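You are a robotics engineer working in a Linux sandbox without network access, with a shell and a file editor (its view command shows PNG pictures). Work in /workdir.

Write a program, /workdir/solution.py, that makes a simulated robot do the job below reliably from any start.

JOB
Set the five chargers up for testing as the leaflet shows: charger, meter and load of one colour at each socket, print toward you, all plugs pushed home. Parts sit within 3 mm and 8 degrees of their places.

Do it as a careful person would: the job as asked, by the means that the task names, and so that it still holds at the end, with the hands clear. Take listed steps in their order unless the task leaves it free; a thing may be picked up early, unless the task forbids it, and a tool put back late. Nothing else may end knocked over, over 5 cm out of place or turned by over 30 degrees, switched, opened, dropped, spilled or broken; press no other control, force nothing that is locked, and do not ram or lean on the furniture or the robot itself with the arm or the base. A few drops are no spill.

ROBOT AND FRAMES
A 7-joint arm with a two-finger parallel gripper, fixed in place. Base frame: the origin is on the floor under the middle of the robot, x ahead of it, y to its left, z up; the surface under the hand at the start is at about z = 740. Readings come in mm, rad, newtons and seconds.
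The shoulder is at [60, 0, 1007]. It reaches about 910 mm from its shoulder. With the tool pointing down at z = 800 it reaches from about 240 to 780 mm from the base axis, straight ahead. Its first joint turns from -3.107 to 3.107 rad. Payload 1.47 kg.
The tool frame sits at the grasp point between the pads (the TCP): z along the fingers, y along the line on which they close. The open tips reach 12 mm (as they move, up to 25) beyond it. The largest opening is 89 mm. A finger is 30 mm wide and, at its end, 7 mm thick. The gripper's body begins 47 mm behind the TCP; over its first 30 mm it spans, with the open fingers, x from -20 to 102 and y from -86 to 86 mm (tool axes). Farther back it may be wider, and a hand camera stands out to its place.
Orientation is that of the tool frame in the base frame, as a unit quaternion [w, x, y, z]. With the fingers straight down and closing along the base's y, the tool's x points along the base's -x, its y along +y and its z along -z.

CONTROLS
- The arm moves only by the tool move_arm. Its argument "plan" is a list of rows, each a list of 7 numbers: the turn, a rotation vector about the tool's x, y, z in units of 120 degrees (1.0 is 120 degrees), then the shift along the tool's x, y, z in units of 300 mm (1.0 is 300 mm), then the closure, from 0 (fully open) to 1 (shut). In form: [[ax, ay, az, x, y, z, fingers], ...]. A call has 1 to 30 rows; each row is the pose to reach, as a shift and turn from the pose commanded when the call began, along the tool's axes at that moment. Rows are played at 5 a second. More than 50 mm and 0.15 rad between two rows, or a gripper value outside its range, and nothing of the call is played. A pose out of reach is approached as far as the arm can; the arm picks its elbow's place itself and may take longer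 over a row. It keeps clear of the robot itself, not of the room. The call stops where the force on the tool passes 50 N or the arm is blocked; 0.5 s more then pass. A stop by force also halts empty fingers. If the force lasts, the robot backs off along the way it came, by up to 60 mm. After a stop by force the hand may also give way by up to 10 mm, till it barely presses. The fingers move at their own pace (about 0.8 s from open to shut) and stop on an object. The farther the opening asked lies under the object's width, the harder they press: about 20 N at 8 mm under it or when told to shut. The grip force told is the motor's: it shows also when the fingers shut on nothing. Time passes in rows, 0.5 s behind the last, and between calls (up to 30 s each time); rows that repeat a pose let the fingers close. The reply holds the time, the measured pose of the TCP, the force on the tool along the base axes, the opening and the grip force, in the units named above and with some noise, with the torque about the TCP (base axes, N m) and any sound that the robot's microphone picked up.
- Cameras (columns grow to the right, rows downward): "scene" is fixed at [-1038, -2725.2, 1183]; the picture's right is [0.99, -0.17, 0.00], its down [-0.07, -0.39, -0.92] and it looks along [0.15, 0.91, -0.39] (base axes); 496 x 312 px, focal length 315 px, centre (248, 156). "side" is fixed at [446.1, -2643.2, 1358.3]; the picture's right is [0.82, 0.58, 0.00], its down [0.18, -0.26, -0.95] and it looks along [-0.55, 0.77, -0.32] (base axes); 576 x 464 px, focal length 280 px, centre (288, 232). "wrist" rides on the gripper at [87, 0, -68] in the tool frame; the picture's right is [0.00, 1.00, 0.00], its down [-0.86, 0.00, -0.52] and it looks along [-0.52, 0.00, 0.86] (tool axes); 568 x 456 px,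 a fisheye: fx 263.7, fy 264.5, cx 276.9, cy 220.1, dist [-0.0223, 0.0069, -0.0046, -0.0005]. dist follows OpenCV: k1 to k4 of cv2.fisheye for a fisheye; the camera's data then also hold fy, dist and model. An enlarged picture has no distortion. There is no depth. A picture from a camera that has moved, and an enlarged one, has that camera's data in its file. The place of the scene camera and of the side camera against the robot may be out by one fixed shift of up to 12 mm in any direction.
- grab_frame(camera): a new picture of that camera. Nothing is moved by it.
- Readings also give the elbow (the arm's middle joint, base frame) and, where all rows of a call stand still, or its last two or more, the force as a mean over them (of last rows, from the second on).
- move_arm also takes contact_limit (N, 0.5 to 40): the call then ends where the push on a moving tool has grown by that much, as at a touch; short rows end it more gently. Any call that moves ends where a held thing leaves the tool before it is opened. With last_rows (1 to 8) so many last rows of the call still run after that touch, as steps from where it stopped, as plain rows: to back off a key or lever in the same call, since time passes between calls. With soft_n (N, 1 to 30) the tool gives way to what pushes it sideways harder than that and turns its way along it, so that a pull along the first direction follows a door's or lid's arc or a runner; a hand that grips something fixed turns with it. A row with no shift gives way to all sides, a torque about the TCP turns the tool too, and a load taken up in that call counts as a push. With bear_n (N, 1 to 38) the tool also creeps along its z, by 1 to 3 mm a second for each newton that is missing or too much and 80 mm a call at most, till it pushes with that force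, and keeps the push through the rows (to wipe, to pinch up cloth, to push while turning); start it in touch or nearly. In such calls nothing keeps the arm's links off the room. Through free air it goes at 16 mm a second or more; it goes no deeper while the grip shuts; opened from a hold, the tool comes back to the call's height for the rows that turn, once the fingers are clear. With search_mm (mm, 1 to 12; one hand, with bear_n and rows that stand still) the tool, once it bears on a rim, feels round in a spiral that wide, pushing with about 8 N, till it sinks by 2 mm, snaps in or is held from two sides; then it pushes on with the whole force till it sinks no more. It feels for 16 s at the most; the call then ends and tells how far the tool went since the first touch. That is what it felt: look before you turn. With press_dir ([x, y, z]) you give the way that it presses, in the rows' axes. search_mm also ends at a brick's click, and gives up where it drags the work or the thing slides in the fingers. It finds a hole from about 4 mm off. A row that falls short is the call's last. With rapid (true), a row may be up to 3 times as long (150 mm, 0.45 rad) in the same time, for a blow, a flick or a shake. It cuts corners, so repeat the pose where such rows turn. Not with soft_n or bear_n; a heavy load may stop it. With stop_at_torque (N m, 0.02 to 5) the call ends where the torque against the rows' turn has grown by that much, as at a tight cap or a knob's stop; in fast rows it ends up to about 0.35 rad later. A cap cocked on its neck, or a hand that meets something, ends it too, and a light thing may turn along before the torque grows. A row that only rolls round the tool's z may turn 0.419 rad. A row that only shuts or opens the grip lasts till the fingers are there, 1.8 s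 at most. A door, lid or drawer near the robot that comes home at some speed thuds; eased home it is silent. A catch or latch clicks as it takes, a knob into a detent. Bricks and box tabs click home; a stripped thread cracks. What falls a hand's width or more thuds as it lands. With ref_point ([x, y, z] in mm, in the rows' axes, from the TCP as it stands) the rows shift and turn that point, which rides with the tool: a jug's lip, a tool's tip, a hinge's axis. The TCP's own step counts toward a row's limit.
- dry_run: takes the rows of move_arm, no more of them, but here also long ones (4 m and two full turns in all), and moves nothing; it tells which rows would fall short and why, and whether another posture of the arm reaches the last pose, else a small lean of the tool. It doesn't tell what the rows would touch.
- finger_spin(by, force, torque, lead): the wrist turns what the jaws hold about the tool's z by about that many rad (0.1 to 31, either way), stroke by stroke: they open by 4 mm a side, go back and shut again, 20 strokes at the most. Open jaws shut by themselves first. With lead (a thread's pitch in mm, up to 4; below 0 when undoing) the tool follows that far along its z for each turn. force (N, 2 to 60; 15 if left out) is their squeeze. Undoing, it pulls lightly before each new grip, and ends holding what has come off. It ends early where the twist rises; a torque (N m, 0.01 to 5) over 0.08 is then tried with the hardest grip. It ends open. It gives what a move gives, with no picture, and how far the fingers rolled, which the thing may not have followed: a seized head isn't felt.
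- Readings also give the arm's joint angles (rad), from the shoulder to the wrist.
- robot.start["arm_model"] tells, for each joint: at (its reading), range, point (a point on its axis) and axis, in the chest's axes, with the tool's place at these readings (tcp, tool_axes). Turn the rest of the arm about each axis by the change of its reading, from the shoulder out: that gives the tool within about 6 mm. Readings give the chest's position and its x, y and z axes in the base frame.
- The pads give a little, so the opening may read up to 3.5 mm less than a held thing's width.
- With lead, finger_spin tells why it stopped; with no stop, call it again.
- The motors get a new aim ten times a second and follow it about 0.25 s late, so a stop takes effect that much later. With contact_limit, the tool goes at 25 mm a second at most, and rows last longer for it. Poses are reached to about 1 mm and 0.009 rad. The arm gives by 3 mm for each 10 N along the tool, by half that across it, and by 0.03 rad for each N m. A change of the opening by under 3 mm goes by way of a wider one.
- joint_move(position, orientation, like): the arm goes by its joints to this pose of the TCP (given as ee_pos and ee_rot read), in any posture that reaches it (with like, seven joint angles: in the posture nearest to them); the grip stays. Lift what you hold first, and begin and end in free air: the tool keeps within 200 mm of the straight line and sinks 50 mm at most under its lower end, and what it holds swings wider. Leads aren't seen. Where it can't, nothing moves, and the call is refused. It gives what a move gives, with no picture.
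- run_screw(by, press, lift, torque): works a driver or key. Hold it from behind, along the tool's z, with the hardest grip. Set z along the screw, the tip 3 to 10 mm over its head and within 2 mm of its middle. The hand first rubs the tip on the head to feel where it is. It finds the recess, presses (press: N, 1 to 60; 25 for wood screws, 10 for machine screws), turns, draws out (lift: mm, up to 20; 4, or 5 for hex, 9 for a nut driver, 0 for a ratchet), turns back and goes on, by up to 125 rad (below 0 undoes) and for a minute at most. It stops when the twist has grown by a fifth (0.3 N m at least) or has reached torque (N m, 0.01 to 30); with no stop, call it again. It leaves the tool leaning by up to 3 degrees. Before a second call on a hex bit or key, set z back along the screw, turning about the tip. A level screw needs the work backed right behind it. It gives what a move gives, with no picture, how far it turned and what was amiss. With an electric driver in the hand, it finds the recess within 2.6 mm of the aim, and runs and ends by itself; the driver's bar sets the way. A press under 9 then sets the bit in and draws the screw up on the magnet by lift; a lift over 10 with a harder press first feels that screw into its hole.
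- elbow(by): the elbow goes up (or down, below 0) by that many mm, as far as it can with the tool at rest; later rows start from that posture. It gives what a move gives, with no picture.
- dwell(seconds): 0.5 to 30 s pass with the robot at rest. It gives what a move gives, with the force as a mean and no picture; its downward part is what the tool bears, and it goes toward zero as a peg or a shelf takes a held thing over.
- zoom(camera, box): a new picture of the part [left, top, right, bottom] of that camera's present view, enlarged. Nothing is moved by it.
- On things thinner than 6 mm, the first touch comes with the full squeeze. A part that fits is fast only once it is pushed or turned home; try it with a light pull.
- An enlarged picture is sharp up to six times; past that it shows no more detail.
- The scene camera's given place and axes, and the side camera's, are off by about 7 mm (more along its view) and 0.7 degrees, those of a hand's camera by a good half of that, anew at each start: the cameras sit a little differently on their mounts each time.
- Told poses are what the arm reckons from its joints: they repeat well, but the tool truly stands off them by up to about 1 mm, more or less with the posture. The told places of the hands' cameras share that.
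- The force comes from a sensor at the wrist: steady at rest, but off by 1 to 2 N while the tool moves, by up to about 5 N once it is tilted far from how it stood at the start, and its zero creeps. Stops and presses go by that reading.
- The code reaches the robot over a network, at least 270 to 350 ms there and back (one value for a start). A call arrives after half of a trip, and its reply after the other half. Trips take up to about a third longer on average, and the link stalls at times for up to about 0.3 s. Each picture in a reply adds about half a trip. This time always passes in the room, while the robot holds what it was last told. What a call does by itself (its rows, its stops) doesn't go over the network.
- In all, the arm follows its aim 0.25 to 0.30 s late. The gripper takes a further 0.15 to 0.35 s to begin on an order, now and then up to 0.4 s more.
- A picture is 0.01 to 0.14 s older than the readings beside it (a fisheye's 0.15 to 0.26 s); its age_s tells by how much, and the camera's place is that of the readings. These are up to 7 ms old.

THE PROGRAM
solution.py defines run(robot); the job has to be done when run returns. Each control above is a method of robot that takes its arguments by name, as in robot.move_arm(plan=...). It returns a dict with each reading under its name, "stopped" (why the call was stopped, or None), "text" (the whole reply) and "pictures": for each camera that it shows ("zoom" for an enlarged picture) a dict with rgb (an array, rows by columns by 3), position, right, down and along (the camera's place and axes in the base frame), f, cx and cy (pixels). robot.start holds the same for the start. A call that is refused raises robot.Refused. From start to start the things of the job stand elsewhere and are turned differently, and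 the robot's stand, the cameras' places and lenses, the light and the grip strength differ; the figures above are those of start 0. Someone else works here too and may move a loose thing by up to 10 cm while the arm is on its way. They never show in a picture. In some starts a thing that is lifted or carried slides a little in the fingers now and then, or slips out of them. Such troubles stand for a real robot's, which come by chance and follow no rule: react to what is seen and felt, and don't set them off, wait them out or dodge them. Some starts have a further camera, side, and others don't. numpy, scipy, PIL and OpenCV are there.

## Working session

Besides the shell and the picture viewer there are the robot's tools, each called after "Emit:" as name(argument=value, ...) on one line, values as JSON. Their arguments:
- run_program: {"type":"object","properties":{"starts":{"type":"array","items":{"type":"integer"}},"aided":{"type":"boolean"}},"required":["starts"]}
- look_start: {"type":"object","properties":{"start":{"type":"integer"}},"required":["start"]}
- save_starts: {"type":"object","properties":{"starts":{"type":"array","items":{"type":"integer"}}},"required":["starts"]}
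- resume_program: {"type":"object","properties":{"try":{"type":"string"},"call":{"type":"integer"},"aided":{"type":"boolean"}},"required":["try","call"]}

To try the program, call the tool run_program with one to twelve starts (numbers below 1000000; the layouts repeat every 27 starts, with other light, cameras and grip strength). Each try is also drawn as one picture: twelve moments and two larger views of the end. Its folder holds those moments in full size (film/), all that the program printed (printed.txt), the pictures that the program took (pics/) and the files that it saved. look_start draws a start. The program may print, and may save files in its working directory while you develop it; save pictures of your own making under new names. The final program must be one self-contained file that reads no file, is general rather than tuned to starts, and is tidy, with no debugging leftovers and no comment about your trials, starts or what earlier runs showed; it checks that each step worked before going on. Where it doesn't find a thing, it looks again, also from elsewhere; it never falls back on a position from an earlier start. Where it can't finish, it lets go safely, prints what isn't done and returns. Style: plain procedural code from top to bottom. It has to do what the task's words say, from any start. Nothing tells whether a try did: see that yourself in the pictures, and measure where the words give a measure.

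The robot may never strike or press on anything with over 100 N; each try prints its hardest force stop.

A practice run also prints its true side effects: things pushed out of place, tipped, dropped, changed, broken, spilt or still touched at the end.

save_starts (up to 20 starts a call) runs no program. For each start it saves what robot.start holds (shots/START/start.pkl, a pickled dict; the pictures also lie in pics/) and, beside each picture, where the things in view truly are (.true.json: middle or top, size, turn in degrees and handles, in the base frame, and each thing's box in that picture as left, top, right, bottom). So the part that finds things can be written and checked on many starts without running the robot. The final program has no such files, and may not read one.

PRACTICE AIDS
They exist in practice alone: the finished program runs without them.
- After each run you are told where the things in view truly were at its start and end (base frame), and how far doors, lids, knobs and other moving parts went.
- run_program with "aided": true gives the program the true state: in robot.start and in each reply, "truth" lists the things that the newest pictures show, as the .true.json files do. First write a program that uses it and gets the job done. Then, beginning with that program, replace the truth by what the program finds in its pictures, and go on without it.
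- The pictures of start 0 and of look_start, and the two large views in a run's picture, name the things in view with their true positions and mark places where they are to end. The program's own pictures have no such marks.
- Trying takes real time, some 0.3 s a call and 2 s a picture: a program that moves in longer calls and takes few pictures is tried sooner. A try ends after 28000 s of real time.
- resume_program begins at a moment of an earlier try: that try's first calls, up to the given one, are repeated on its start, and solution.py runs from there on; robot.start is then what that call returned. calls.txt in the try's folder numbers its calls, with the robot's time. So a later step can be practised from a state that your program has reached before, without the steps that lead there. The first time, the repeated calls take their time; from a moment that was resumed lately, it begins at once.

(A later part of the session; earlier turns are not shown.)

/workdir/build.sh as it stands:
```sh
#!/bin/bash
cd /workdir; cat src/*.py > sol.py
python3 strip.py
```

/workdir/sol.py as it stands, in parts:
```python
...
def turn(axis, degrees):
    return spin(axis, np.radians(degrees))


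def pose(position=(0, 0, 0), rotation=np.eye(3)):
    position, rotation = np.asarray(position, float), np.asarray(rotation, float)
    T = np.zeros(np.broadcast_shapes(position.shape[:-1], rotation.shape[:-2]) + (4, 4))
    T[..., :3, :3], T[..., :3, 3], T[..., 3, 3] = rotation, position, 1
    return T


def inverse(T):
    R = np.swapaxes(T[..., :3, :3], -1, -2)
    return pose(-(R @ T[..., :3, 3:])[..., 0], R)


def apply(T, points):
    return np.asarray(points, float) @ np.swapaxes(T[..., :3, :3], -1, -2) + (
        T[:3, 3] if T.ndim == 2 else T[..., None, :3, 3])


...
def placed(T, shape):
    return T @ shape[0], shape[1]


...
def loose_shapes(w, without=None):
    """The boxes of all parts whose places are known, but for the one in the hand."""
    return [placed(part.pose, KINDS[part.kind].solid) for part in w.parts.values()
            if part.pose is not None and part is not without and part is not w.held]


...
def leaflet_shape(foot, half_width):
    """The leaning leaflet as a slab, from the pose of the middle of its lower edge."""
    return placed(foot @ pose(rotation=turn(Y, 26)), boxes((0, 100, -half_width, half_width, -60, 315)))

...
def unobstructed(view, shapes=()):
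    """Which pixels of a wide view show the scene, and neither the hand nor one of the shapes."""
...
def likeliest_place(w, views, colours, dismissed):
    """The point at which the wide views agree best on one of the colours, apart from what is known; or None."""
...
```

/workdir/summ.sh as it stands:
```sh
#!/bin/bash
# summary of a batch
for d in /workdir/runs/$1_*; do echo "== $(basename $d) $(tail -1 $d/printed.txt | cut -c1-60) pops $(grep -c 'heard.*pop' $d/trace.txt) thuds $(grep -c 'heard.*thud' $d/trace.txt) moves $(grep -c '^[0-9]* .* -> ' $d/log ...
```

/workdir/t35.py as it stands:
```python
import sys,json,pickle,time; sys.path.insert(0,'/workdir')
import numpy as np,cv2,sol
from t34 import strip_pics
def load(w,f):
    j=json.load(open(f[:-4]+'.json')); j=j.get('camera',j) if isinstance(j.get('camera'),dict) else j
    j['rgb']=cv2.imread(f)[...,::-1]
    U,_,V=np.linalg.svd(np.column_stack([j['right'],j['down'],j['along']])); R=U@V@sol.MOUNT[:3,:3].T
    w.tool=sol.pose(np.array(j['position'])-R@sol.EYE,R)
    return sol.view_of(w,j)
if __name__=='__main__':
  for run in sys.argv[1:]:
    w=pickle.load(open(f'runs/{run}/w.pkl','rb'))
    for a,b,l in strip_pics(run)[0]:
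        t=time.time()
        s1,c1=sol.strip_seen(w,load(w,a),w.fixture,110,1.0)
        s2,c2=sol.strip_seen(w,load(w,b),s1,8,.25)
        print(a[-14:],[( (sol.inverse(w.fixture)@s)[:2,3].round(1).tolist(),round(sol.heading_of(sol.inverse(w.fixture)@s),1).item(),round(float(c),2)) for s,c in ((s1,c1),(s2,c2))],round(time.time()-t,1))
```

Emit:
run_program(starts=[136,137,139,140,142,144,145,146])

```text
start 136: the program ran to its end; ended at 1498 s after 745 calls; force stops 0; side effects: none; picture: runs/040_start136/film.png
truly, at the start (base frame, mm): white wall charger middle [546.0, -215.0, 760.0], turned 24.0 degrees; blue wall charger middle [510.0, -40.0, 752.0], turned 0.0 degrees; red wall charger middle [405.0, -152.0, 760.0], turned -62.0 degrees; green wall charger middle [332.0, -84.0, 760.0], turned -72.0 degrees; yellow wall charger middle [419.0, 0.0, 757.0], turned 59.0 degrees; white usb meter middle [214.0, -285.0, 782.0], turned -135.0 degrees; blue usb meter middle [122.0, -377.0, 782.0], turned -135.0 degrees; red usb meter middle [76.0, -423.0, 782.0], turned -135.0 degrees; green usb meter middle [260.0, -239.0, 782.0], turned -135.0 degrees; yellow usb meter middle [168.0, -331.0, 782.0], turned -135.0 degrees; white test load middle [40.0, -489.0, 772.0], turned -126.0 degrees; blue test load middle [-44.0, -585.0, 772.0], turned 32.0 degrees; red test load middle [111.0, -647.0, 772.0], turned 140.0 degrees; green test load middle [-57.0, -682.0, 764.0], turned -177.0 degrees; yellow test load middle [83.0, -513.0, 772.0], turned -76.0 degrees; grey test board middle [235.0, -398.0, 754.0], turned -135.0 degrees
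truly, at the end (base frame, mm): white wall charger middle [365.0, -347.0, 804.0], turned -135.0 degrees; blue wall charger middle [319.0, -392.0, 804.0], turned -135.0 degrees; red wall charger middle [274.0, -437.0, 804.0], turned -135.0 degrees; green wall charger middle [229.0, -483.0, 804.0], turned -135.0 degrees; yellow wall charger middle [184.0, -528.0, 804.0], turned -135.0 degrees; white usb meter middle [365.0, -346.0, 856.0], turned -135.0 degrees; blue usb meter middle [319.0, -392.0, 856.0], turned -135.0 degrees; red usb meter middle [274.0, -437.0, 856.0], turned -135.0 degrees; green usb meter middle [229.0, -483.0, 856.0], turned -135.0 degrees; yellow usb meter middle [184.0, -528.0, 856.0], turned -134.0 degrees; white test load middle [365.0, -346.0, 901.0], turned -135.0 degrees; blue test load middle [319.0, -392.0, 901.0], turned -135.0 degrees; red test load middle [274.0, -437.0, 901.0], turned -135.0 degrees; green test load middle [229.0, -483.0, 901.0], turned -134.0 degrees; yellow test load middle [184.0, -528.0, 901.0], turned -135.0 degrees; black test strip middle [275.0, -437.0, 769.0], turned -135.0 degrees
All five stacks are set up.
real 2020 cpu 122 MB 341

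start 137: the program ran to its end; ended at 2160 s after 955 calls; force stops 1, the hardest at 50 N; side effects: none; picture: runs/040_start137/film.png
truly, at the start (base frame, mm): white wall charger middle [295.0, 643.0, 759.0], turned -56.0 degrees; blue wall charger middle [114.0, 537.0, 760.0], turned 74.0 degrees; red wall charger middle [237.0, 558.0, 760.0], turned -40.0 degrees; green wall charger middle [188.0, 440.0, 760.0], turned 49.0 degrees; yellow wall charger middle [64.0, 489.0, 760.0], turned -63.0 degrees; white usb meter middle [250.0, 320.0, 782.0], turned -45.0 degrees; blue usb meter middle [342.0, 228.0, 782.0], turned -45.0 degrees; red usb meter middle [387.0, 182.0, 782.0], turned -45.0 degrees; green usb meter middle [204.0, 366.0, 782.0], turned -45.0 degrees; yellow usb meter middle [296.0, 274.0, 782.0], turned -45.0 degrees; white test load middle [390.0, 57.0, 764.0], turned -71.0 degrees; blue test load middle [435.0, 32.0, 764.0], turned 45.0 degrees; green test load middle [552.0, 106.0, 772.0], turned 9.0 degrees; yellow test load middle [472.0, 155.0, 755.0], turned 129.0 degrees; black test strip middle [402.0, 380.0, 769.0], turned -45.0 degrees; grey test board middle [363.0, 342.0, 754.0], turned -45.0 degrees
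truly, at the end (base frame, mm): white wall charger middle [311.0, 471.0, 804.0], turned -45.0 degrees; blue wall charger middle [356.0, 426.0, 804.0], turned -45.0 degrees; red wall charger middle [402.0, 380.0, 804.0], turned -45.0 degrees; green wall charger middle [447.0, 335.0, 804.0], turned -45.0 degrees; yellow wall charger middle [493.0, 289.0, 804.0], turned -45.0 degrees; white usb meter middle [311.0, 471.0, 856.0], turned -45.0 degrees; blue usb meter middle [356.0, 426.0, 856.0], turned -45.0 degrees; red usb meter middle [402.0, 380.0, 856.0], turned -45.0 degrees; green usb meter middle [447.0, 335.0, 856.0], turned -45.0 degrees; yellow usb meter middle [492.0, 289.0, 857.0], turned -45.0 degrees; white test load middle [311.0, 471.0, 901.0], turned -45.0 degrees; blue test load middle [356.0, 426.0, 901.0], turned -45.0 degrees; red test load middle [402.0, 380.0, 901.0], turned -45.0 degrees; green test load middle [447.0, 335.0, 901.0], turned -45.0 degrees; yellow test load middle [492.0, 289.0, 901.0], turned -45.0 degrees; grey test board middle [363.0, 342.0, 754.0], turned -45.0 degrees
Setback: the yellow charger slipped out of the fingers.
All five stacks are set up.
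real 2850 cpu 335 MB 349

start 139: the program ran to its end; ended at 1727 s after 819 calls; force stops 0; side effects: none; picture: runs/040_start139/film.png
truly, at the start (base frame, mm): white wall charger middle [223.0, 668.0, 766.0], turned -154.0 degrees; blue wall charger middle [203.0, 627.0, 782.0], turned -45.0 degrees; red wall charger middle [216.0, 537.0, 760.0], turned -90.0 degrees; green wall charger middle [247.0, 412.0, 760.0], turned -24.0 degrees; yellow wall charger middle [108.0, 520.0, 760.0], turned -31.0 degrees; white usb meter middle [356.0, 356.0, 782.0], turned -45.0 degrees; blue usb meter middle [448.0, 264.0, 782.0], turned -45.0 degrees; red usb meter middle [494.0, 218.0, 782.0], turned -45.0 degrees; green usb meter middle [310.0, 402.0, 782.0], turned -45.0 degrees; yellow usb meter middle [402.0, 310.0, 782.0], turned -45.0 degrees; white test load middle [491.0, 114.0, 764.0], turned 0.0 degrees; blue test load middle [651.0, -4.0, 772.0], turned 72.0 degrees; green test load middle [724.0, 51.0, 764.0], turned -166.0 degrees; yellow test load middle [605.0, 159.0, 772.0], turned 61.0 degrees
truly, at the end (base frame, mm): white wall charger middle [417.0, 507.0, 804.0], turned -45.0 degrees; blue wall charger middle [462.0, 462.0, 804.0], turned -45.0 degrees; red wall charger middle [508.0, 416.0, 803.0], turned -45.0 degrees; green wall charger middle [553.0, 370.0, 804.0], turned -45.0 degrees; yellow wall charger middle [599.0, 325.0, 804.0], turned -45.0 degrees; white usb meter middle [417.0, 506.0, 856.0], turned -46.0 degrees; blue usb meter middle [462.0, 461.0, 856.0], turned -45.0 degrees; red usb meter middle [508.0, 416.0, 856.0], turned -45.0 degrees; green usb meter middle [553.0, 371.0, 856.0],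 turned -46.0 degrees; yellow usb meter middle [599.0, 325.0, 856.0], turned -45.0 degrees; white test load middle [417.0, 506.0, 901.0], turned -45.0 degrees; blue test load middle [462.0, 461.0, 901.0], turned -45.0 degrees; red test load middle [508.0, 416.0, 901.0], turned -45.0 degrees; green test load middle [553.0, 371.0, 901.0], turned -44.0 degrees; yellow test load middle [599.0, 325.0, 901.0], turned -45.0 degrees; grey test board middle [469.0, 377.0, 754.0], turned -45.0 degrees
All five stacks are set up.
real 2343 cpu 139 MB 341

start 140: the program ran to its end; ended at 1870 s after 904 calls; force stops 0; side effects: none; picture: runs/040_start140/film.png
truly, at the start (base frame, mm): white wall charger middle [259.0, 655.0, 760.0], turned -43.0 degrees; blue wall charger middle [1.0, 674.0, 752.0], turned 12.0 degrees; red wall charger middle [190.0, 501.0, 782.0], turned -45.0 degrees; green wall charger middle [184.0, 419.0, 760.0], turned -83.0 degrees; yellow wall charger middle [-30.0, 553.0, 752.0], turned 95.0 degrees; white usb meter middle [250.0, 320.0, 782.0], turned -45.0 degrees; red usb meter middle [387.0, 182.0, 782.0], turned -45.0 degrees; green usb meter middle [204.0, 366.0, 782.0], turned -45.0 degrees; yellow usb meter middle [296.0, 274.0, 782.0], turned -45.0 degrees; white test load middle [433.0, 33.0, 764.0], turned -101.0 degrees; blue test load middle [561.0, -42.0, 764.0], turned 20.0 degrees; green test load middle [616.0, -19.0, 764.0], turned 73.0 degrees; grey test board middle [363.0, 342.0, 754.0], turned -45.0 degrees; black test strip middle [402.0, 380.0, 769.0], turned -45.0 degrees
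truly, at the end (base frame, mm): white wall charger middle [311.0, 471.0, 804.0], turned -45.0 degrees; blue wall charger middle [356.0, 426.0, 804.0], turned -45.0 degrees; red wall charger middle [402.0, 380.0, 804.0], turned -45.0 degrees; green wall charger middle [447.0, 335.0, 804.0], turned -45.0 degrees; yellow wall charger middle [493.0, 290.0, 804.0], turned -45.0 degrees; white usb meter middle [311.0, 471.0, 856.0], turned -45.0 degrees; blue usb meter middle [356.0, 426.0, 856.0], turned -44.0 degrees; red usb meter middle [402.0, 380.0, 856.0], turned -44.0 degrees; green usb meter middle [447.0, 335.0, 856.0], turned -45.0 degrees; yellow usb meter middle [493.0, 290.0, 856.0], turned -45.0 degrees; white test load middle [311.0, 471.0, 901.0], turned -44.0 degrees; blue test load middle [356.0, 426.0, 901.0], turned -45.0 degrees; red test load middle [402.0, 380.0, 901.0], turned -45.0 degrees; green test load middle [447.0, 335.0, 901.0], turned -44.0 degrees; yellow test load middle [492.0, 290.0, 901.0], turned -45.0 degrees; grey test board middle [363.0, 342.0, 754.0], turned -45.0 degrees
Setback: the green charger is not where it was.
All five stacks are set up.
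real 2559 cpu 178 MB 358

start 142: the program ran to its end; ended at 1708 s after 832 calls; force stops 0; side effects: none; picture: runs/040_start142/film.png
truly, at the start (base frame, mm): white wall charger middle [187.0, 704.0, 760.0], turned 16.0 degrees; blue wall charger middle [96.0, 666.0, 777.0], turned -135.0 degrees; red wall charger middle [222.0, 546.0, 760.0], turned -169.0 degrees; green wall charger middle [175.0, 612.0, 760.0], turned 155.0 degrees; yellow wall charger middle [-1.0, 663.0, 752.0], turned 154.0 degrees; white usb meter middle [285.0, 426.0, 782.0], turned -45.0 degrees; blue usb meter middle [377.0, 334.0, 782.0], turned -45.0 degrees; red usb meter middle [423.0, 288.0, 782.0], turned -45.0 degrees; green usb meter middle [239.0, 472.0, 782.0], turned -45.0 degrees; yellow usb meter middle [331.0, 380.0, 782.0], turned -45.0 degrees; white test load middle [477.0, 180.0, 772.0], turned -49.0 degrees; blue test load middle [561.0, 63.0, 772.0], turned 6.0 degrees; red test load middle [710.0, 257.0, 772.0], turned -123.0 degrees; yellow test load middle [581.0, 291.0, 772.0], turned -21.0 degrees; black test strip middle [437.0, 486.0, 769.0], turned -45.0 degrees; grey test board middle [398.0, 448.0, 754.0], turned -45.0 degrees
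truly, at the end (base frame, mm): white wall charger middle [346.0, 577.0, 804.0], turned -45.0 degrees; blue wall charger middle [392.0, 532.0, 804.0], turned -45.0 degrees; red wall charger middle [437.0, 486.0, 804.0], turned -45.0 degrees; green wall charger middle [483.0, 441.0, 804.0], turned -45.0 degrees; yellow wall charger middle [528.0, 396.0, 804.0], turned -45.0 degrees; white usb meter middle [346.0, 577.0, 857.0], turned -46.0 degrees; blue usb meter middle [392.0, 532.0, 856.0], turned -45.0 degrees; red usb meter middle [437.0, 486.0, 856.0], turned -44.0 degrees; green usb meter middle [483.0, 441.0, 856.0], turned -45.0 degrees; yellow usb meter middle [528.0, 396.0, 856.0], turned -45.0 degrees; white test load middle [346.0, 577.0, 901.0], turned -45.0 degrees; blue test load middle [392.0, 532.0, 901.0], turned -45.0 degrees; red test load middle [437.0, 486.0, 901.0], turned -45.0 degrees; green test load middle [483.0, 441.0, 901.0], turned -45.0 degrees; yellow test load middle [528.0, 396.0, 901.0], turned -45.0 degrees; grey test board middle [398.0, 448.0, 754.0], turned -45.0 degrees
truly, parts that move: mailer front wall turns from 90 (shut) to 0 (open) degrees: 0 at the start, 0 to 0 on the way, 0 at the end
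All five stacks are set up.
real 2350 cpu 217 MB 341

start 144: the program ran to its end; ended at 1847 s after 929 calls; force stops 0; side effects: none; picture: runs/040_start144/film.png
truly, at the start (base frame, mm): white wall charger middle [555.0, 119.0, 760.0], turned -170.0 degrees; blue wall charger middle [500.0, 262.0, 760.0], turned -90.0 degrees; red wall charger middle [384.0, 60.0, 760.0], turned 39.0 degrees; green wall charger middle [287.0, 111.0, 760.0], turned 69.0 degrees; yellow wall charger middle [330.0, 203.0, 760.0], turned 98.0 degrees; white usb meter middle [353.0, -50.0, 782.0], turned -90.0 degrees; blue usb meter middle [353.0, -180.0, 782.0], turned -90.0 degrees; red usb meter middle [353.0, -245.0, 782.0], turned -90.0 degrees; green usb meter middle [353.0, 15.0, 782.0], turned -90.0 degrees; yellow usb meter middle [353.0, -115.0, 782.0], turned -90.0 degrees; white test load middle [334.0, -291.0, 755.0], turned 10.0 degrees; blue test load middle [382.0, -522.0, 764.0], turned -115.0 degrees; red test load middle [487.0, -440.0, 772.0], turned -127.0 degrees; green test load middle [463.0, -546.0, 764.0], turned -155.0 degrees; yellow test load middle [466.0, -346.0, 772.0], turned -98.0 degrees; grey test board middle [448.0, -115.0, 754.0], turned -90.0 degrees
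truly, at the end (base frame, mm): white wall charger middle [503.0, 13.0, 804.0], turned -90.0 degrees; blue wall charger middle [503.0, -51.0, 804.0], turned -90.0 degrees; red wall charger middle [503.0, -115.0, 804.0], turned -90.0 degrees; green wall charger middle [503.0, -179.0, 804.0], turned -90.0 degrees; yellow wall charger middle [503.0, -243.0, 803.0], turned -90.0 degrees; white usb meter middle [504.0, 13.0, 857.0], turned -90.0 degrees; blue usb meter middle [503.0, -51.0, 856.0], turned -90.0 degrees; red usb meter middle [503.0, -115.0, 856.0], turned -90.0 degrees; green usb meter middle [503.0, -179.0, 856.0], turned -90.0 degrees; yellow usb meter middle [503.0, -243.0, 856.0], turned -90.0 degrees; white test load middle [504.0, 14.0, 901.0], turned -90.0 degrees; blue test load middle [503.0, -51.0, 901.0], turned -90.0 degrees; red test load middle [503.0, -115.0, 901.0], turned -90.0 degrees; green test load middle [503.0, -179.0, 901.0], turned -90.0 degrees; yellow test load middle [503.0, -244.0, 901.0], turned -91.0 degrees; black test strip middle [503.0, -115.0, 769.0], turned -90.0 degrees
Setback: the yellow charger is not where it was.
All five stacks are set up.
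real 2596 cpu 163 MB 341

start 145: the program ran to its end; ended at 2709 s after 1496 calls; force stops 0; side effects: none; picture: runs/040_start145/film.png
truly, at the start (base frame, mm): white wall charger middle [221.0, 537.0, 760.0], turned -179.0 degrees; blue wall charger middle [83.0, 535.0, 758.0], turned 24.0 degrees; red wall charger middle [284.0, 361.0, 760.0], turned -94.0 degrees; green wall charger middle [114.0, 396.0, 766.0], turned -52.0 degrees; yellow wall charger middle [14.0, 518.0, 758.0], turned -178.0 degrees; white usb meter middle [320.0, 250.0, 782.0], turned -45.0 degrees; blue usb meter middle [412.0, 158.0, 782.0], turned -45.0 degrees; red usb meter middle [458.0, 112.0, 782.0], turned -45.0 degrees; green usb meter middle [274.0, 296.0, 782.0], turned -45.0 degrees; yellow usb meter middle [366.0, 204.0, 782.0], turned -45.0 degrees; white test load middle [540.0, 96.0, 755.0], turned -62.0 degrees; blue test load middle [654.0, -67.0, 772.0], turned -99.0 degrees; red test load middle [742.0, 167.0, 772.0], turned -17.0 degrees; green test load middle [646.0, -13.0, 772.0], turned 16.0 degrees; yellow test load middle [593.0, 98.0, 776.0], turned -45.0 degrees; grey test board middle [433.0, 271.0, 754.0], turned -45.0 degrees
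truly, at the end (base frame, mm): white wall charger middle [382.0, 400.0, 804.0], turned -45.0 degrees; blue wall charger middle [427.0, 355.0, 804.0], turned -45.0 degrees; red wall charger middle [473.0, 310.0, 803.0], turned -45.0 degrees; green wall charger middle [518.0, 264.0, 804.0], turned -45.0 degrees; yellow wall charger middle [563.0, 219.0, 804.0], turned -45.0 degrees; white usb meter middle [382.0, 400.0, 856.0], turned -45.0 degrees; blue usb meter middle [575.0, 425.0, 747.0], turned -114.0 degrees; red usb meter middle [473.0, 310.0, 856.0], turned -44.0 degrees; green usb meter middle [518.0, 264.0, 856.0], turned -45.0 degrees; yellow usb meter middle [563.0, 219.0, 857.0], turned -45.0 degrees; white test load middle [540.0, 96.0, 755.0], turned -62.0 degrees; blue test load middle [654.0, -67.0, 772.0], turned -99.0 degrees; red test load middle [742.0, 167.0, 772.0], turned -17.0 degrees; green test load middle [646.0, -13.0, 772.0], turned 16.0 degrees; yellow test load middle [593.0, 98.0, 776.0], turned -45.0 degrees; black test strip middle [472.0, 310.0, 769.0], turned -45.0 degrees
Setback: the yellow charger is not where it was.
Setback: the blue meter slipped out of the fingers.
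Not done: blue meter, red load, green load, blue load, yellow load, white load.
real 3472 cpu 265 MB 418

start 146: the program ran to its end; ended at 1706 s after 853 calls; force stops 0; side effects: none; picture: runs/040_start146/film.png
truly, at the start (base frame, mm): white wall charger middle [237.0, 636.0, 760.0], turned 132.0 degrees; blue wall charger middle [144.0, 668.0, 752.0], turned -44.0 degrees; red wall charger middle [274.0, 501.0, 782.0], turned -148.0 degrees; green wall charger middle [144.0, 421.0, 760.0], turned 41.0 degrees; yellow wall charger middle [64.0, 634.0, 752.0], turned 109.0 degrees; white usb meter middle [320.0, 320.0, 782.0], turned -45.0 degrees; blue usb meter middle [412.0, 228.0, 782.0], turned -45.0 degrees; red usb meter middle [458.0, 182.0, 782.0], turned -45.0 degrees; green usb meter middle [274.0, 366.0, 782.0], turned -45.0 degrees; yellow usb meter middle [366.0, 274.0, 782.0], turned -45.0 degrees; white test load middle [532.0, 108.0, 776.0], turned -45.0 degrees; blue test load middle [593.0, -4.0, 772.0], turned -123.0 degrees; red test load middle [631.0, 183.0, 772.0], turned -111.0 degrees; green test load middle [716.0, 9.0, 747.0], turned -109.0 degrees; yellow test load middle [521.0, 162.0, 772.0], turned -2.0 degrees
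truly, at the end (base frame, mm): white wall charger middle [382.0, 471.0, 804.0], turned -45.0 degrees; blue wall charger middle [427.0, 426.0, 804.0], turned -45.0 degrees; red wall charger middle [472.0, 381.0, 804.0], turned -45.0 degrees; green wall charger middle [518.0, 335.0, 804.0], turned -45.0 degrees; yellow wall charger middle [563.0, 290.0, 803.0], turned -45.0 degrees; white usb meter middle [382.0, 471.0, 857.0], turned -45.0 degrees; blue usb meter middle [427.0, 426.0, 856.0], turned -45.0 degrees; red usb meter middle [472.0, 381.0, 856.0], turned -44.0 degrees; green usb meter middle [518.0, 335.0, 856.0], turned -45.0 degrees; yellow usb meter middle [563.0, 290.0, 856.0], turned -45.0 degrees; white test load middle [382.0, 471.0, 901.0], turned -45.0 degrees; blue test load middle [427.0, 426.0, 901.0], turned -45.0 degrees; red test load middle [472.0, 381.0, 901.0], turned -45.0 degrees; green test load middle [517.0, 335.0, 901.0], turned -45.0 degrees; yellow test load middle [563.0, 290.0, 901.0], turned -45.0 degrees; grey test board middle [434.0, 342.0, 754.0], turned -45.0 degrees
Setback: the white charger slipped out of the fingers.
All five stacks are set up.
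real 2250 cpu 126 MB 341
```

```bash
cd /workdir && ./summ.sh 040 | cut -c1-120 | grep -v "^nothing"; grep -c "snap" runs/040_*/trace.txt | tr '\n' ' '; grep -n "blue meter slipped" -B22 -A14 runs/040_start145/trace.txt | cut -c1-230; grep -n "blue meter slipped" -A70 runs/040_start145/log.txt | cut -c1-130 | grep -v "gripped\|in hand\|lowered\|pushed\|pressed\|inspected\|second"; grep leaflet runs/040_start145/log.txt
```

```text
== 040_start136 real 2020 cpu 122 MB 341 pops 0 thuds 0 moves 15 searches 0 refused 2
PRINT All five stacks are set up.
== 040_start137 real 2850 cpu 335 MB 349 pops 0 thuds 0 moves 21 searches 0 refused 2
PRINT Setback: the yellow charger slipped out of the fingers.
PRINT All five stacks are set up.
== 040_start139 real 2343 cpu 139 MB 341 pops 0 thuds 0 moves 18 searches 0 refused 1
PRINT All five stacks are set up.
== 040_start140 real 2559 cpu 178 MB 358 pops 0 thuds 0 moves 19 searches 1 refused 0
PRINT Setback: the green charger is not where it was.
PRINT All five stacks are set up.
== 040_start142 real 2350 cpu 217 MB 341 pops 0 thuds 0 moves 18 searches 0 refused 3
PRINT All five stacks are set up.
== 040_start144 real 2596 cpu 163 MB 341 pops 1 thuds 0 moves 19 searches 1 refused 4
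PRINT Setback: the yellow charger is not where it was.
  fastened yellow 1 True
PRINT All five stacks are set up.
== 040_start145 real 3472 cpu 265 MB 418 pops 0 thuds 0 moves 16 searches 0 refused 0
PRINT Setback: the yellow charger is not where it was.
PRINT Setback: the blue meter slipped out of the fingers.
stalled []
stalled []
stalled []
stalled []
PRINT Not done: blue meter, red load, green load, blue load, yellow load, white load.
== 040_start146 real 2250 cpu 126 MB 341 pops 0 thuds 0 moves 19 searches 0 refused 2
PRINT Setback: the white charger slipped out of the fingers.
PRINT All five stacks are set up.
runs/040_start136/trace.txt:15 runs/040_start137/trace.txt:15 runs/040_start139/trace.txt:15 runs/040_start140/trace.txt:15 runs/040_start142/trace.txt:15 runs/040_start144/trace.txt:16 runs/040_start145/trace.txt:9 runs/040_start146/trace.txt:15 737-#   lowered [ 0.1 -0.   4.3] [-0.5 -0.1 -1.3] idle [-0.1  0.1 -1.4]
738-627 1278.3 move_arm {'bear_n': 10.6, 'soft_n': 2.1414213562373097, 'rows': 9, 'to': [0.0, 0.0, 0.0, 1.0]} [518.8, 264.5, 872.4] [0.001, 0.924, 0.383, -0.004]  [-0.7, -0.8, 10.2] 24.0  heard: snap
739-#   pushed 1 [ 0.7  0.7 -0.5] 0.2
740-628 1281.0 move_arm {'bear_n': 1.0, 'soft_n': 2.1414213562373097, 'rows': 9, 'to': [0.0, 0.0, 0.0, 1.0]} [517.8, 263.7, 872.0] [-0.001, 0.924, 0.382, 0.001]  [0.9, -0.1, 2.1] 24.0  
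741-629 1283.0 move_arm {'rows': 4, 'to': [0.0, 0.0, 0.0, 0.57]} [517.2, 263.7, 870.3] [-0.003, 0.924, 0.382, -0.003]  [0.0, -0.1, -1.2] 38.1  
742-630 1286.7 move_arm {'contact_limit': 5.0, 'rows': 6, 'to': [0.0, 0.0, -60.0, 0.57]} [517.4, 263.5, 930.4] [-0.003, 0.924, 0.382, -0.003]  [-0.3, -0.4, -1.3] 38.1  
743-# 1287 blue meter -> goal cost 0.0 24.0 38.0 [0, 0]
744-631 1288.8 move_arm {'rows': 4, 'to': [0.0, 0.0, 0.0, 0.57]} [517.3, 263.5, 930.3] [-0.003, 0.924, 0.382, -0.003]  [-0.1, -0.4, -1.4] 38.1  
745-632 1290.3 joint_move {'like': [0.42, 0.19, 0.11, 1.77, -0.02, 1.19, -0.25]} [517.9, 263.3, 981.1] [-0.003, 0.924, 0.382, -0.003] [0.433, 0.19, 0.096, 1.766, -0.014, 1.19, -0.253] [-0.4, -0.5, -1.1] 38.1  
746-633 1292.2 joint_move {'like': [0.51, -0.2, -0.09, 2.44, -0.02, 0.9, -0.33]} [412.3, 157.4, 907.6] [0.001, 0.929, 0.371, 0.002] [0.478, -0.204, -0.054, 2.44, -0.017, 0.902, -0.326] [-0.4, -0.6, -1.6] 38.1  
747-634 1293.5 joint_move {'like': [0.57, -0.11, -0.15, 2.51, -0.02, 0.74, -0.33]} [412.3, 157.4, 857.7] [-0.001, 0.928, 0.372, 0.0] [0.475, -0.108, -0.054, 2.505, -0.007, 0.744, -0.337] [-0.6, 0.0, -0.9] 38.1  
748-635 1294.8 dwell {'seconds': 0.5} [412.6, 157.6, 858.2] [-0.003, 0.928, 0.372, 0.001]  [-0.5, -0.3, -1.1] 38.1  
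749-636 None zoom {'camera': 'wrist', 'box': [202, 152, 352, 301]} None None  None None  
750-#   second look 0.98 91 0.3 0.3 lead 9 ink 0.9
751-637 1297.3 move_arm {'contact_limit': 5.0, 'rows': 4, 'to': [-0.1, 0.1, 15.4, 0.57]} [412.2, 158.0, 842.7] [0.001, 0.928, 0.372, -0.001]  [-0.2, -0.3, -1.2] 38.1  
752-638 1300.3 move_arm {'contact_limit': 5.0, 'rows': 5, 'to': [0.0, 0.3, 44.9, 0.57]} [413.0, 157.2, 797.7] [-0.003, 0.928, 0.372, 0.0]  [-0.2, -0.5, -1.0] 38.1  
753-639 1302.6 move_arm {'rows': 4, 'to': [0.0, 0.0, 0.0, 1.0]} [413.0, 157.2, 797.7] [-0.003, 0.928, 0.372, 0.0]  [0.0, -0.4, -0.9] 24.0  
754-#   gripped 24.0 24 [ 0.  -0.4 -0.9]
755-640 1304.8 move_arm {'contact_limit': 12.0, 'rows': 4, 'to': [0.1, -0.1, -25.0, 1.0]} [412.4, 156.9, 822.8] [-0.003, 0.928, 0.372, 0.0]  [-0.2, -0.2, -1.4] 24.0  
756-641 1306.7 move_arm {'rows': 5, 'to': [0.1, -0.2, -35.0, 1.0]} [412.7, 157.0, 857.4] [-0.003, 0.928, 0.372, 0.0]  [-0.1, -0.2, -1.3] 24.0  
757-642 1308.1 joint_move {'like': [0.53, -0.2, -0.12, 2.44, -0.02, 0.91, -0.33]} [412.0, 157.4, 907.6] [-0.003, 0.928, 0.372, 0.0] [0.543, -0.204, -0.122, 2.438, -0.024, 0.906, -0.325] [0.3, -0.5, -1.2] 24.0  
758-643 1310.0 joint_move {'like': [0.8, 0.13, -0.03, 1.84, 0.0, 1.17, -0.02]} [427.6, 355.6, 982.1] [0.0, 0.924, 0.383, -0.001] [0.695, 0.131, 0.079, 1.84, -0.01, 1.173, -0.009] [0.0, -0.2, -1.5] 0.0  
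759:# PRINT Setback: the blue meter slipped out of the fingers.
760-644 1310.9 move_arm {'rows': 5, 'to': [-0.1, -0.0, -30.0, 1.0]} [427.4, 354.7, 982.0] [-0.001, 0.924, 0.382, -0.001]  [-0.3, -0.6, -1.0] 0.0 stopped in row 1: the held thing left the tool; the commanded pose is  
761-645 1315.2 joint_move {'like': [1.97, 0.37, -1.53, 1.81, 0.36, 1.38, 2.71]} [446.7, 284.3, 1018.9] [-0.024, -0.383, 0.924, -0.01] [1.974, 0.382, -1.541, 1.81, 0.37, 1.386, 2.702] [0.0, 0.1, -1.5] 0.0  
762-646 1316.5 dwell {'seconds': 0.5} [446.9, 284.0, 1018.8] [-0.024, -0.383, 0.923, -0.01]  [-0.1, -0.1, -1.5] 0.0  
763-647 None zoom {'camera': 'wrist', 'box': [134, 48, 421, 335]} None None  None None  
764-#   strip [0.25 0.2 ] -0.1 0.41
765-648 1320.4 move_arm {'rows': 4, 'to': [0.0, 0.0, 0.0, 0.0]} [446.9, 284.0, 1018.8] [-0.024, -0.383, 0.923, -0.01]  [-0.1, -0.1, -1.6] 88.9  
766-649 1323.1 joint_move {'like': [1.46, 0.1, -0.2, 2.14, -0.92, 1.04, 1.44]} [342.9, 415.5, 943.9] [0.148, 0.91, 0.165, 0.351] [1.511, 0.108, -0.258, 2.133, -0.909, 1.042, 1.433] [-0.5, 0.1, -1.4] 88.9  
767-650 1324.4 dwell {'seconds': 0.5} [343.2, 414.7, 944.5] [0.147, 0.91, 0.165, 0.35]  [-0.1, -0.4, -1.5] 88.9  
768-651 None grab_frame {'camera': 'wrist'} None None  None None  
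769-652 1327.4 joint_move {'like': [1.21, -0.32, -0.08, 2.6, -1.11, 0.82, 2.48]} [332.7, 314.9, 944.2] [-0.11, 0.888, -0.257, 0.366] [1.175, -0.318, -0.049, 2.601, -1.101, 0.81, 2.473] [0.0, -0.1, -1.1] 88.9  
770-653 1328.7 dwell {'seconds': 0.5} [332.8, 315.0, 944.0] [-0.108, 0.888, -0.257, 0.366]  [-0.2, -0.3, -1.3] 88.9  
771-654 None grab_frame {'camera': 'wrist'} None None  None None  
772-655 1331.7 joint_move {'like': [0.82, 0.15, -0.1, 1.87, -0.12, 1.09, 1.4]} [467.0, 327.5, 966.3] [0.019, 0.949, -0.308, 0.059] [0.887, 0.157, -0.171, 1.866, -0.106, 1.096, 1.393] [-0.1, -0.3, -1.3] 88.9  
773-656 1333.0 dwell {'seconds': 0.5} [466.8, 327.2, 966.1] [0.02, 0.949, -0.308, 0.06]  [0.0, -0.1, -1.7] 88.9  
116:PRINT Setback: the blue meter slipped out of the fingers.
117-  strip [0.25 0.2 ] -0.1 0.41
118-nothing at [  0.  64. 231.] None
119-nothing at [20. 61. 64.] (np.float64(0.16312023724451624), 'blue', 'meter')
120-nothing at [-51.  79.  47.] (np.float64(0.3979575090506478), 'blue', 'meter')
121-nothing at [-67.  87.  77.] None
122-nothing at [-45.  58.  23.] (np.float64(0.4621466228731595), 'blue', 'meter')
123-1631 yellow meter -> goal cost 0.0 24.0 38.0 [0, 0]
129-1678 white meter -> goal cost 0.0 24.0 38.0 [0, 0]
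135-stalled []
136-nothing at [-43.  56.  43.] (np.float64(0.07994990382696981), 'blue', 'meter')
137-stalled []
138-nothing at [-47.  82.  44.] (np.float64(0.3515737389871008), 'blue', 'meter')
139-nothing at [-21.  56.  63.] None
140-stalled []
141-nothing at [-45.  72.  45.] (np.float64(0.1942616713663471), 'blue', 'meter')
142-nothing at [-44.  56.  35.] (np.float64(0.3475147046047899), 'blue', 'meter')
143-stalled []
144-nothing at [18. 57. 70.] (np.float64(0.2031787527039286), 'blue', 'meter')
145-nothing at [-18.  55.  73.] (np.float64(0.23516588615874984), 'blue', 'meter')
146-nothing at [-45.  73.  46.] (np.float64(0.17673651570375437), 'blue', 'meter')
147-nothing at [-44.  44.  28.] (np.float64(0.17343493761564388), 'blue', 'meter')
148-nothing at [-21.  54.  65.] (np.float64(0.18461641994849565), 'blue', 'meter')
149-PRINT Not done: blue meter, red load, green load, blue load, yellow load, white load.
leaflet 0.54 [174.  19.   0.] -0.24
```

View /workdir/runs/040_start145/film.png

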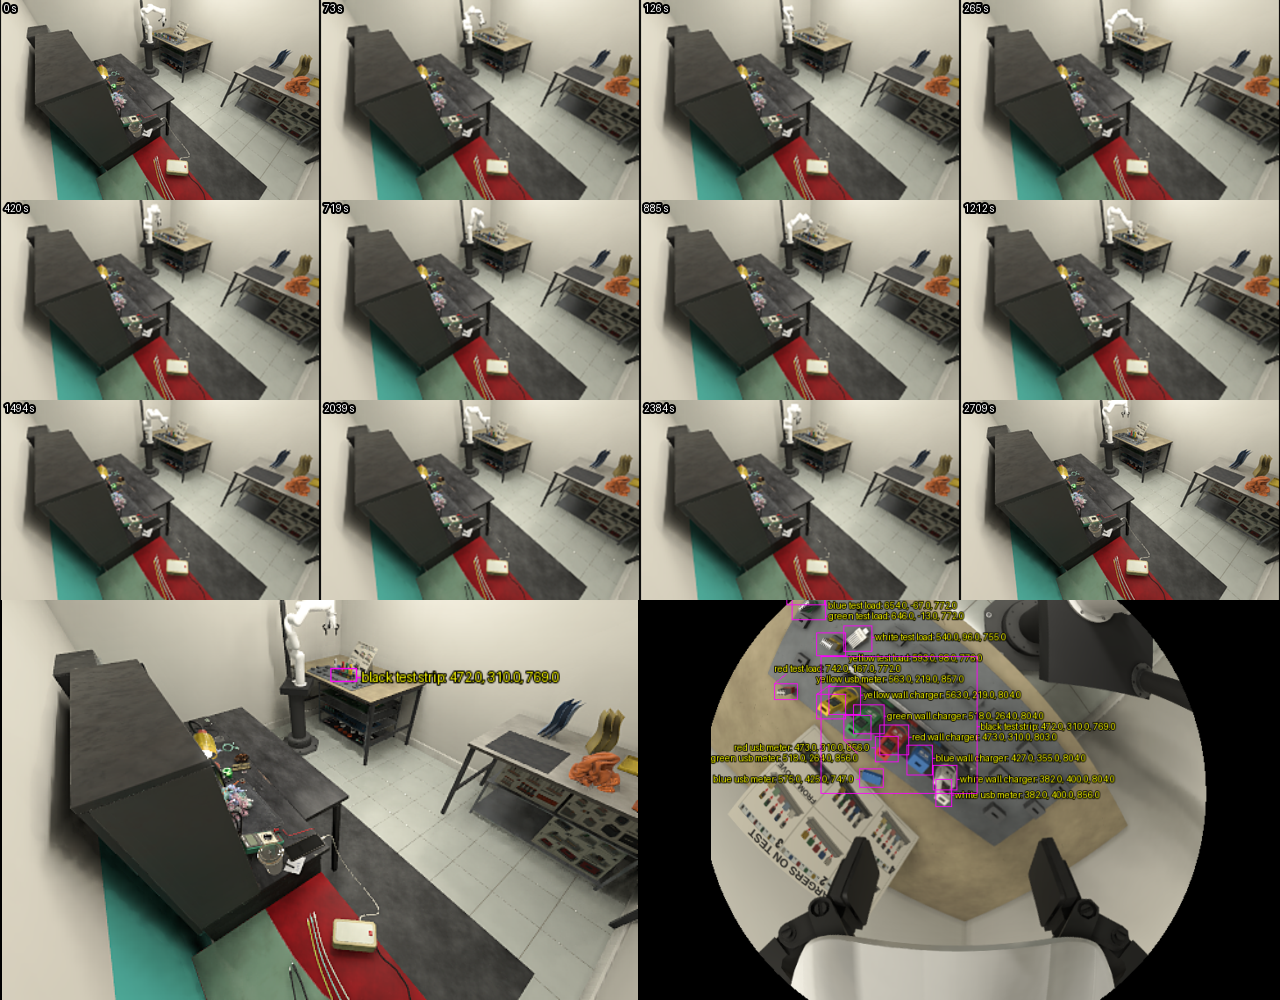

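```bash
cd /workdir && cat > t43.py <<'E'
import sys,numpy as np,sol,time,pickle,re,glob,cv2
from sol import *
from t35 import load
from t38 import put
np.set_printoptions(precision=2,suppress=True,linewidth=200)
run='040_start145'; w=pickle.load(open(f'runs/{run}/w.pkl','rb')); w.opening=88.8
if len(sys.argv)>1: w.leaflet=leaflet_shape(pose([174,19,0],turn(Z,-14)),222)
fs=sorted(glob.glob(f'runs/{run}/pics/*wrist.png'),key=lambda f:int(f.split('/')[-1].split('_')[0]))
fs=[f for f in fs if int(f.split('/')[-1].split('_')[0])>700]
print(len(fs),[f.split('/')[-1][:4] for f in fs[:20]])
print('true',apply(inverse(w.fixture),np.array([575,425,747.])))
for grp in (fs[:3],fs[3:15]):
    views=[load(w,f) for f in grp]; dis=[]
    for i in range(4):
        p=likeliest_place(w,views,['blue'],dis)
        if p is None: break
        print(apply(inverse(w.fixture),p)); dis.append(p)
    print()
v=views[4]; im=v.rgb.copy(); im[unobstructed(v,[*loose_shapes(w),placed(w.fixture,w.leaflet)])<.5]*=.5
cv2.imwrite('v/m1.png',cv2.resize(im[...,::-1].astype(np.uint8),None,fx=2,fy=2))
E
timeout 300 python3 t43.py; sed -i 's/boxes((0, 100, -half_width, half_width, -60, 315))/boxes((0, 100, -half_width, half_width, 0, 315))/' src/b_models.py; ./build.sh; echo new; timeout 300 python3 t43.py new
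```

```text
168 ['712_', '715_', '718_', '738_', '741_', '744_', '747_', '750_', '753_', '756_', '759_', '762_', '765_', '768_', '771_', '794_', '797_', '800_', '803_', '806_']
true [153.84   9.14   6.4 ]

[20.   61.34 65.34]

new
168 ['712_', '715_', '718_', '738_', '741_', '744_', '747_', '750_', '753_', '756_', '759_', '762_', '765_', '768_', '771_', '794_', '797_', '800_', '803_', '806_']
true [153.84   9.14   6.4 ]
[139.39  27.11  11.63]

[136.43  24.8   11.15]
[20.   61.34 65.34]
[119.32  19.08  40.07]
```

View /workdir/v/m1.png

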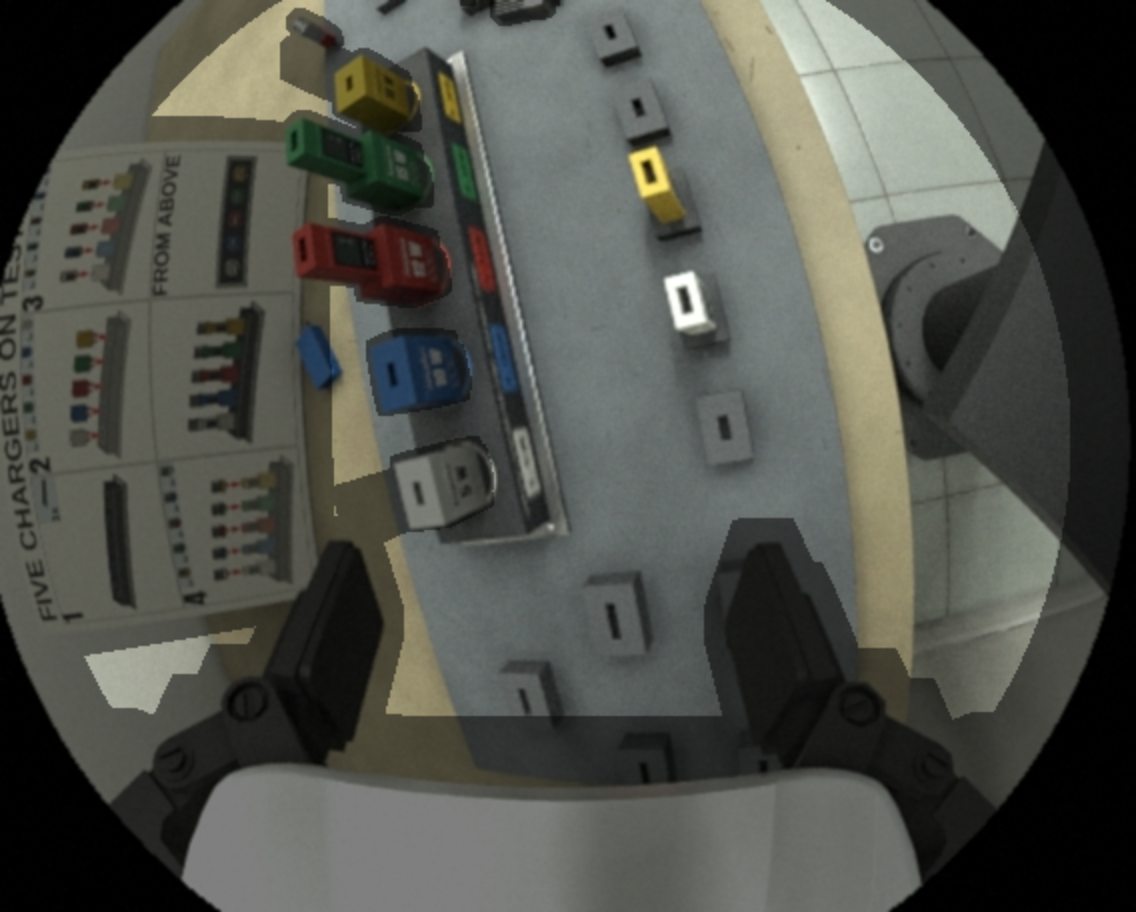

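```bash
cd /workdir && grep -n "leaflet\|LEAFLET" src/*.py | grep -v '"""' | cut -c1-170; grep -n "obstacles(" src/*.py | cut -c1-150
```

```text
src/b_models.py:23:LEAFLET_ROOM = 12.0
src/b_models.py:120:    fixed = placed(w.fixture, joined(TABLE, BOARD, placed(w.slide, STRIP), BLOCKS, WALLS, w.leaflet))
src/b_models.py:124:def leaflet_shape(foot, half_width):
src/f_find.py:67:def find_leaflet(w, views):
src/f_find.py:82:            best = (score[i, j], frame @ pose([xs[i] - 18 - LEAFLET_ROOM, ys[j], 0]))
src/f_find.py:83:    log('leaflet', round(float(best[0]), 2), best[1][:3, 3].round(), best[1][1, 0].round(2))
src/f_find.py:84:    return leaflet_shape(best[1], 210 + LEAFLET_ROOM) if best[0] > 0.25 else w.leaflet
src/f_find.py:96:    known = [*loose_shapes(w), placed(w.fixture, w.leaflet)]
src/f_find.py:98:    fixed, best = placed(w.fixture, joined(placed(w.slide, STRIP), w.leaflet)), (0.05, None)
src/g_plan.py:116:        room = joined(placed(w.fixture, w.leaflet), *loose_shapes(w, part))
src/z_main.py:12:                        leaflet=leaflet_shape(pose([105, 0, 0]), 380), dice=np.random.default_rng(0))
src/z_main.py:50:    w.sockets, w.leaflet = socket_colours(w, sightings), find_leaflet(w, views)
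src/b_models.py:117:def obstacles(w, without=None):
src/c_arm.py:210:    spare = link_gaps(w, q, obstacles(w))
src/c_arm.py:252:    return joined(obstacles(w), placed(pose([0, 0, w.table + CLUTTER_HEIGHT]), TABLE))
src/c_arm.py:260:    return swing_is_clear(w, start, end, obstacles(w), min(10, gaps_at(w, ends, obstacles(w)).min() - 2))
src/d_cam.py:68:    room, options = obstacles(w), []
src/e_see.py:175:    model, room = KINDS[part.kind], obstacles(w, part)
src/e_see.py:221:        tones.append(sample(view.rgb, project(view, points))[showing(view, points, normals, obstacles(w, part))])
src/e_see.py:233:    clear = showing(view, points, -T[:3, 1], obstacles(w, part))
src/f_find.py:116:    room, ahead = obstacles(w, part), bearing(w, point)
src/g_plan.py:97:    room, spots = obstacles(w, part), []
src/g_plan.py:145:    room, options = obstacles(w, part), []
src/h_act.py:20:    model, view, room = KINDS[part.kind], close_view(w, middle_of(part), 50), obstacles(w, part)
src/h_act.py:36:    if not travel(w, posture_to_take(w, part.pose @ plan.grasp, obstacles(w, part))):
src/h_act.py:62:    model, room, believed = KINDS[w.held.kind], obstacles(w), view.tool @ w.grip
src/h_act.py:102:        room, tool = obstacles(w), plan.place @ inverse(w.grip)
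src/h_act.py:194:        q = best_posture(w, raised(tool, np.array([0.0, -70.0])), obstacles(w))
src/h_act.py:204:    room, top = obstacles(w, part), apply(goal_of(w, part), KINDS[part.kind].height * Z)
src/h_act.py:248:    thickness, room = 2 * KINDS['meter'].body[1][0, 1], obstacles(w)
src/h_act.py:311:        T, found, expected = fit_edges(views[part.colour], KINDS[part.kind], goal, obstacles(w, part),
```

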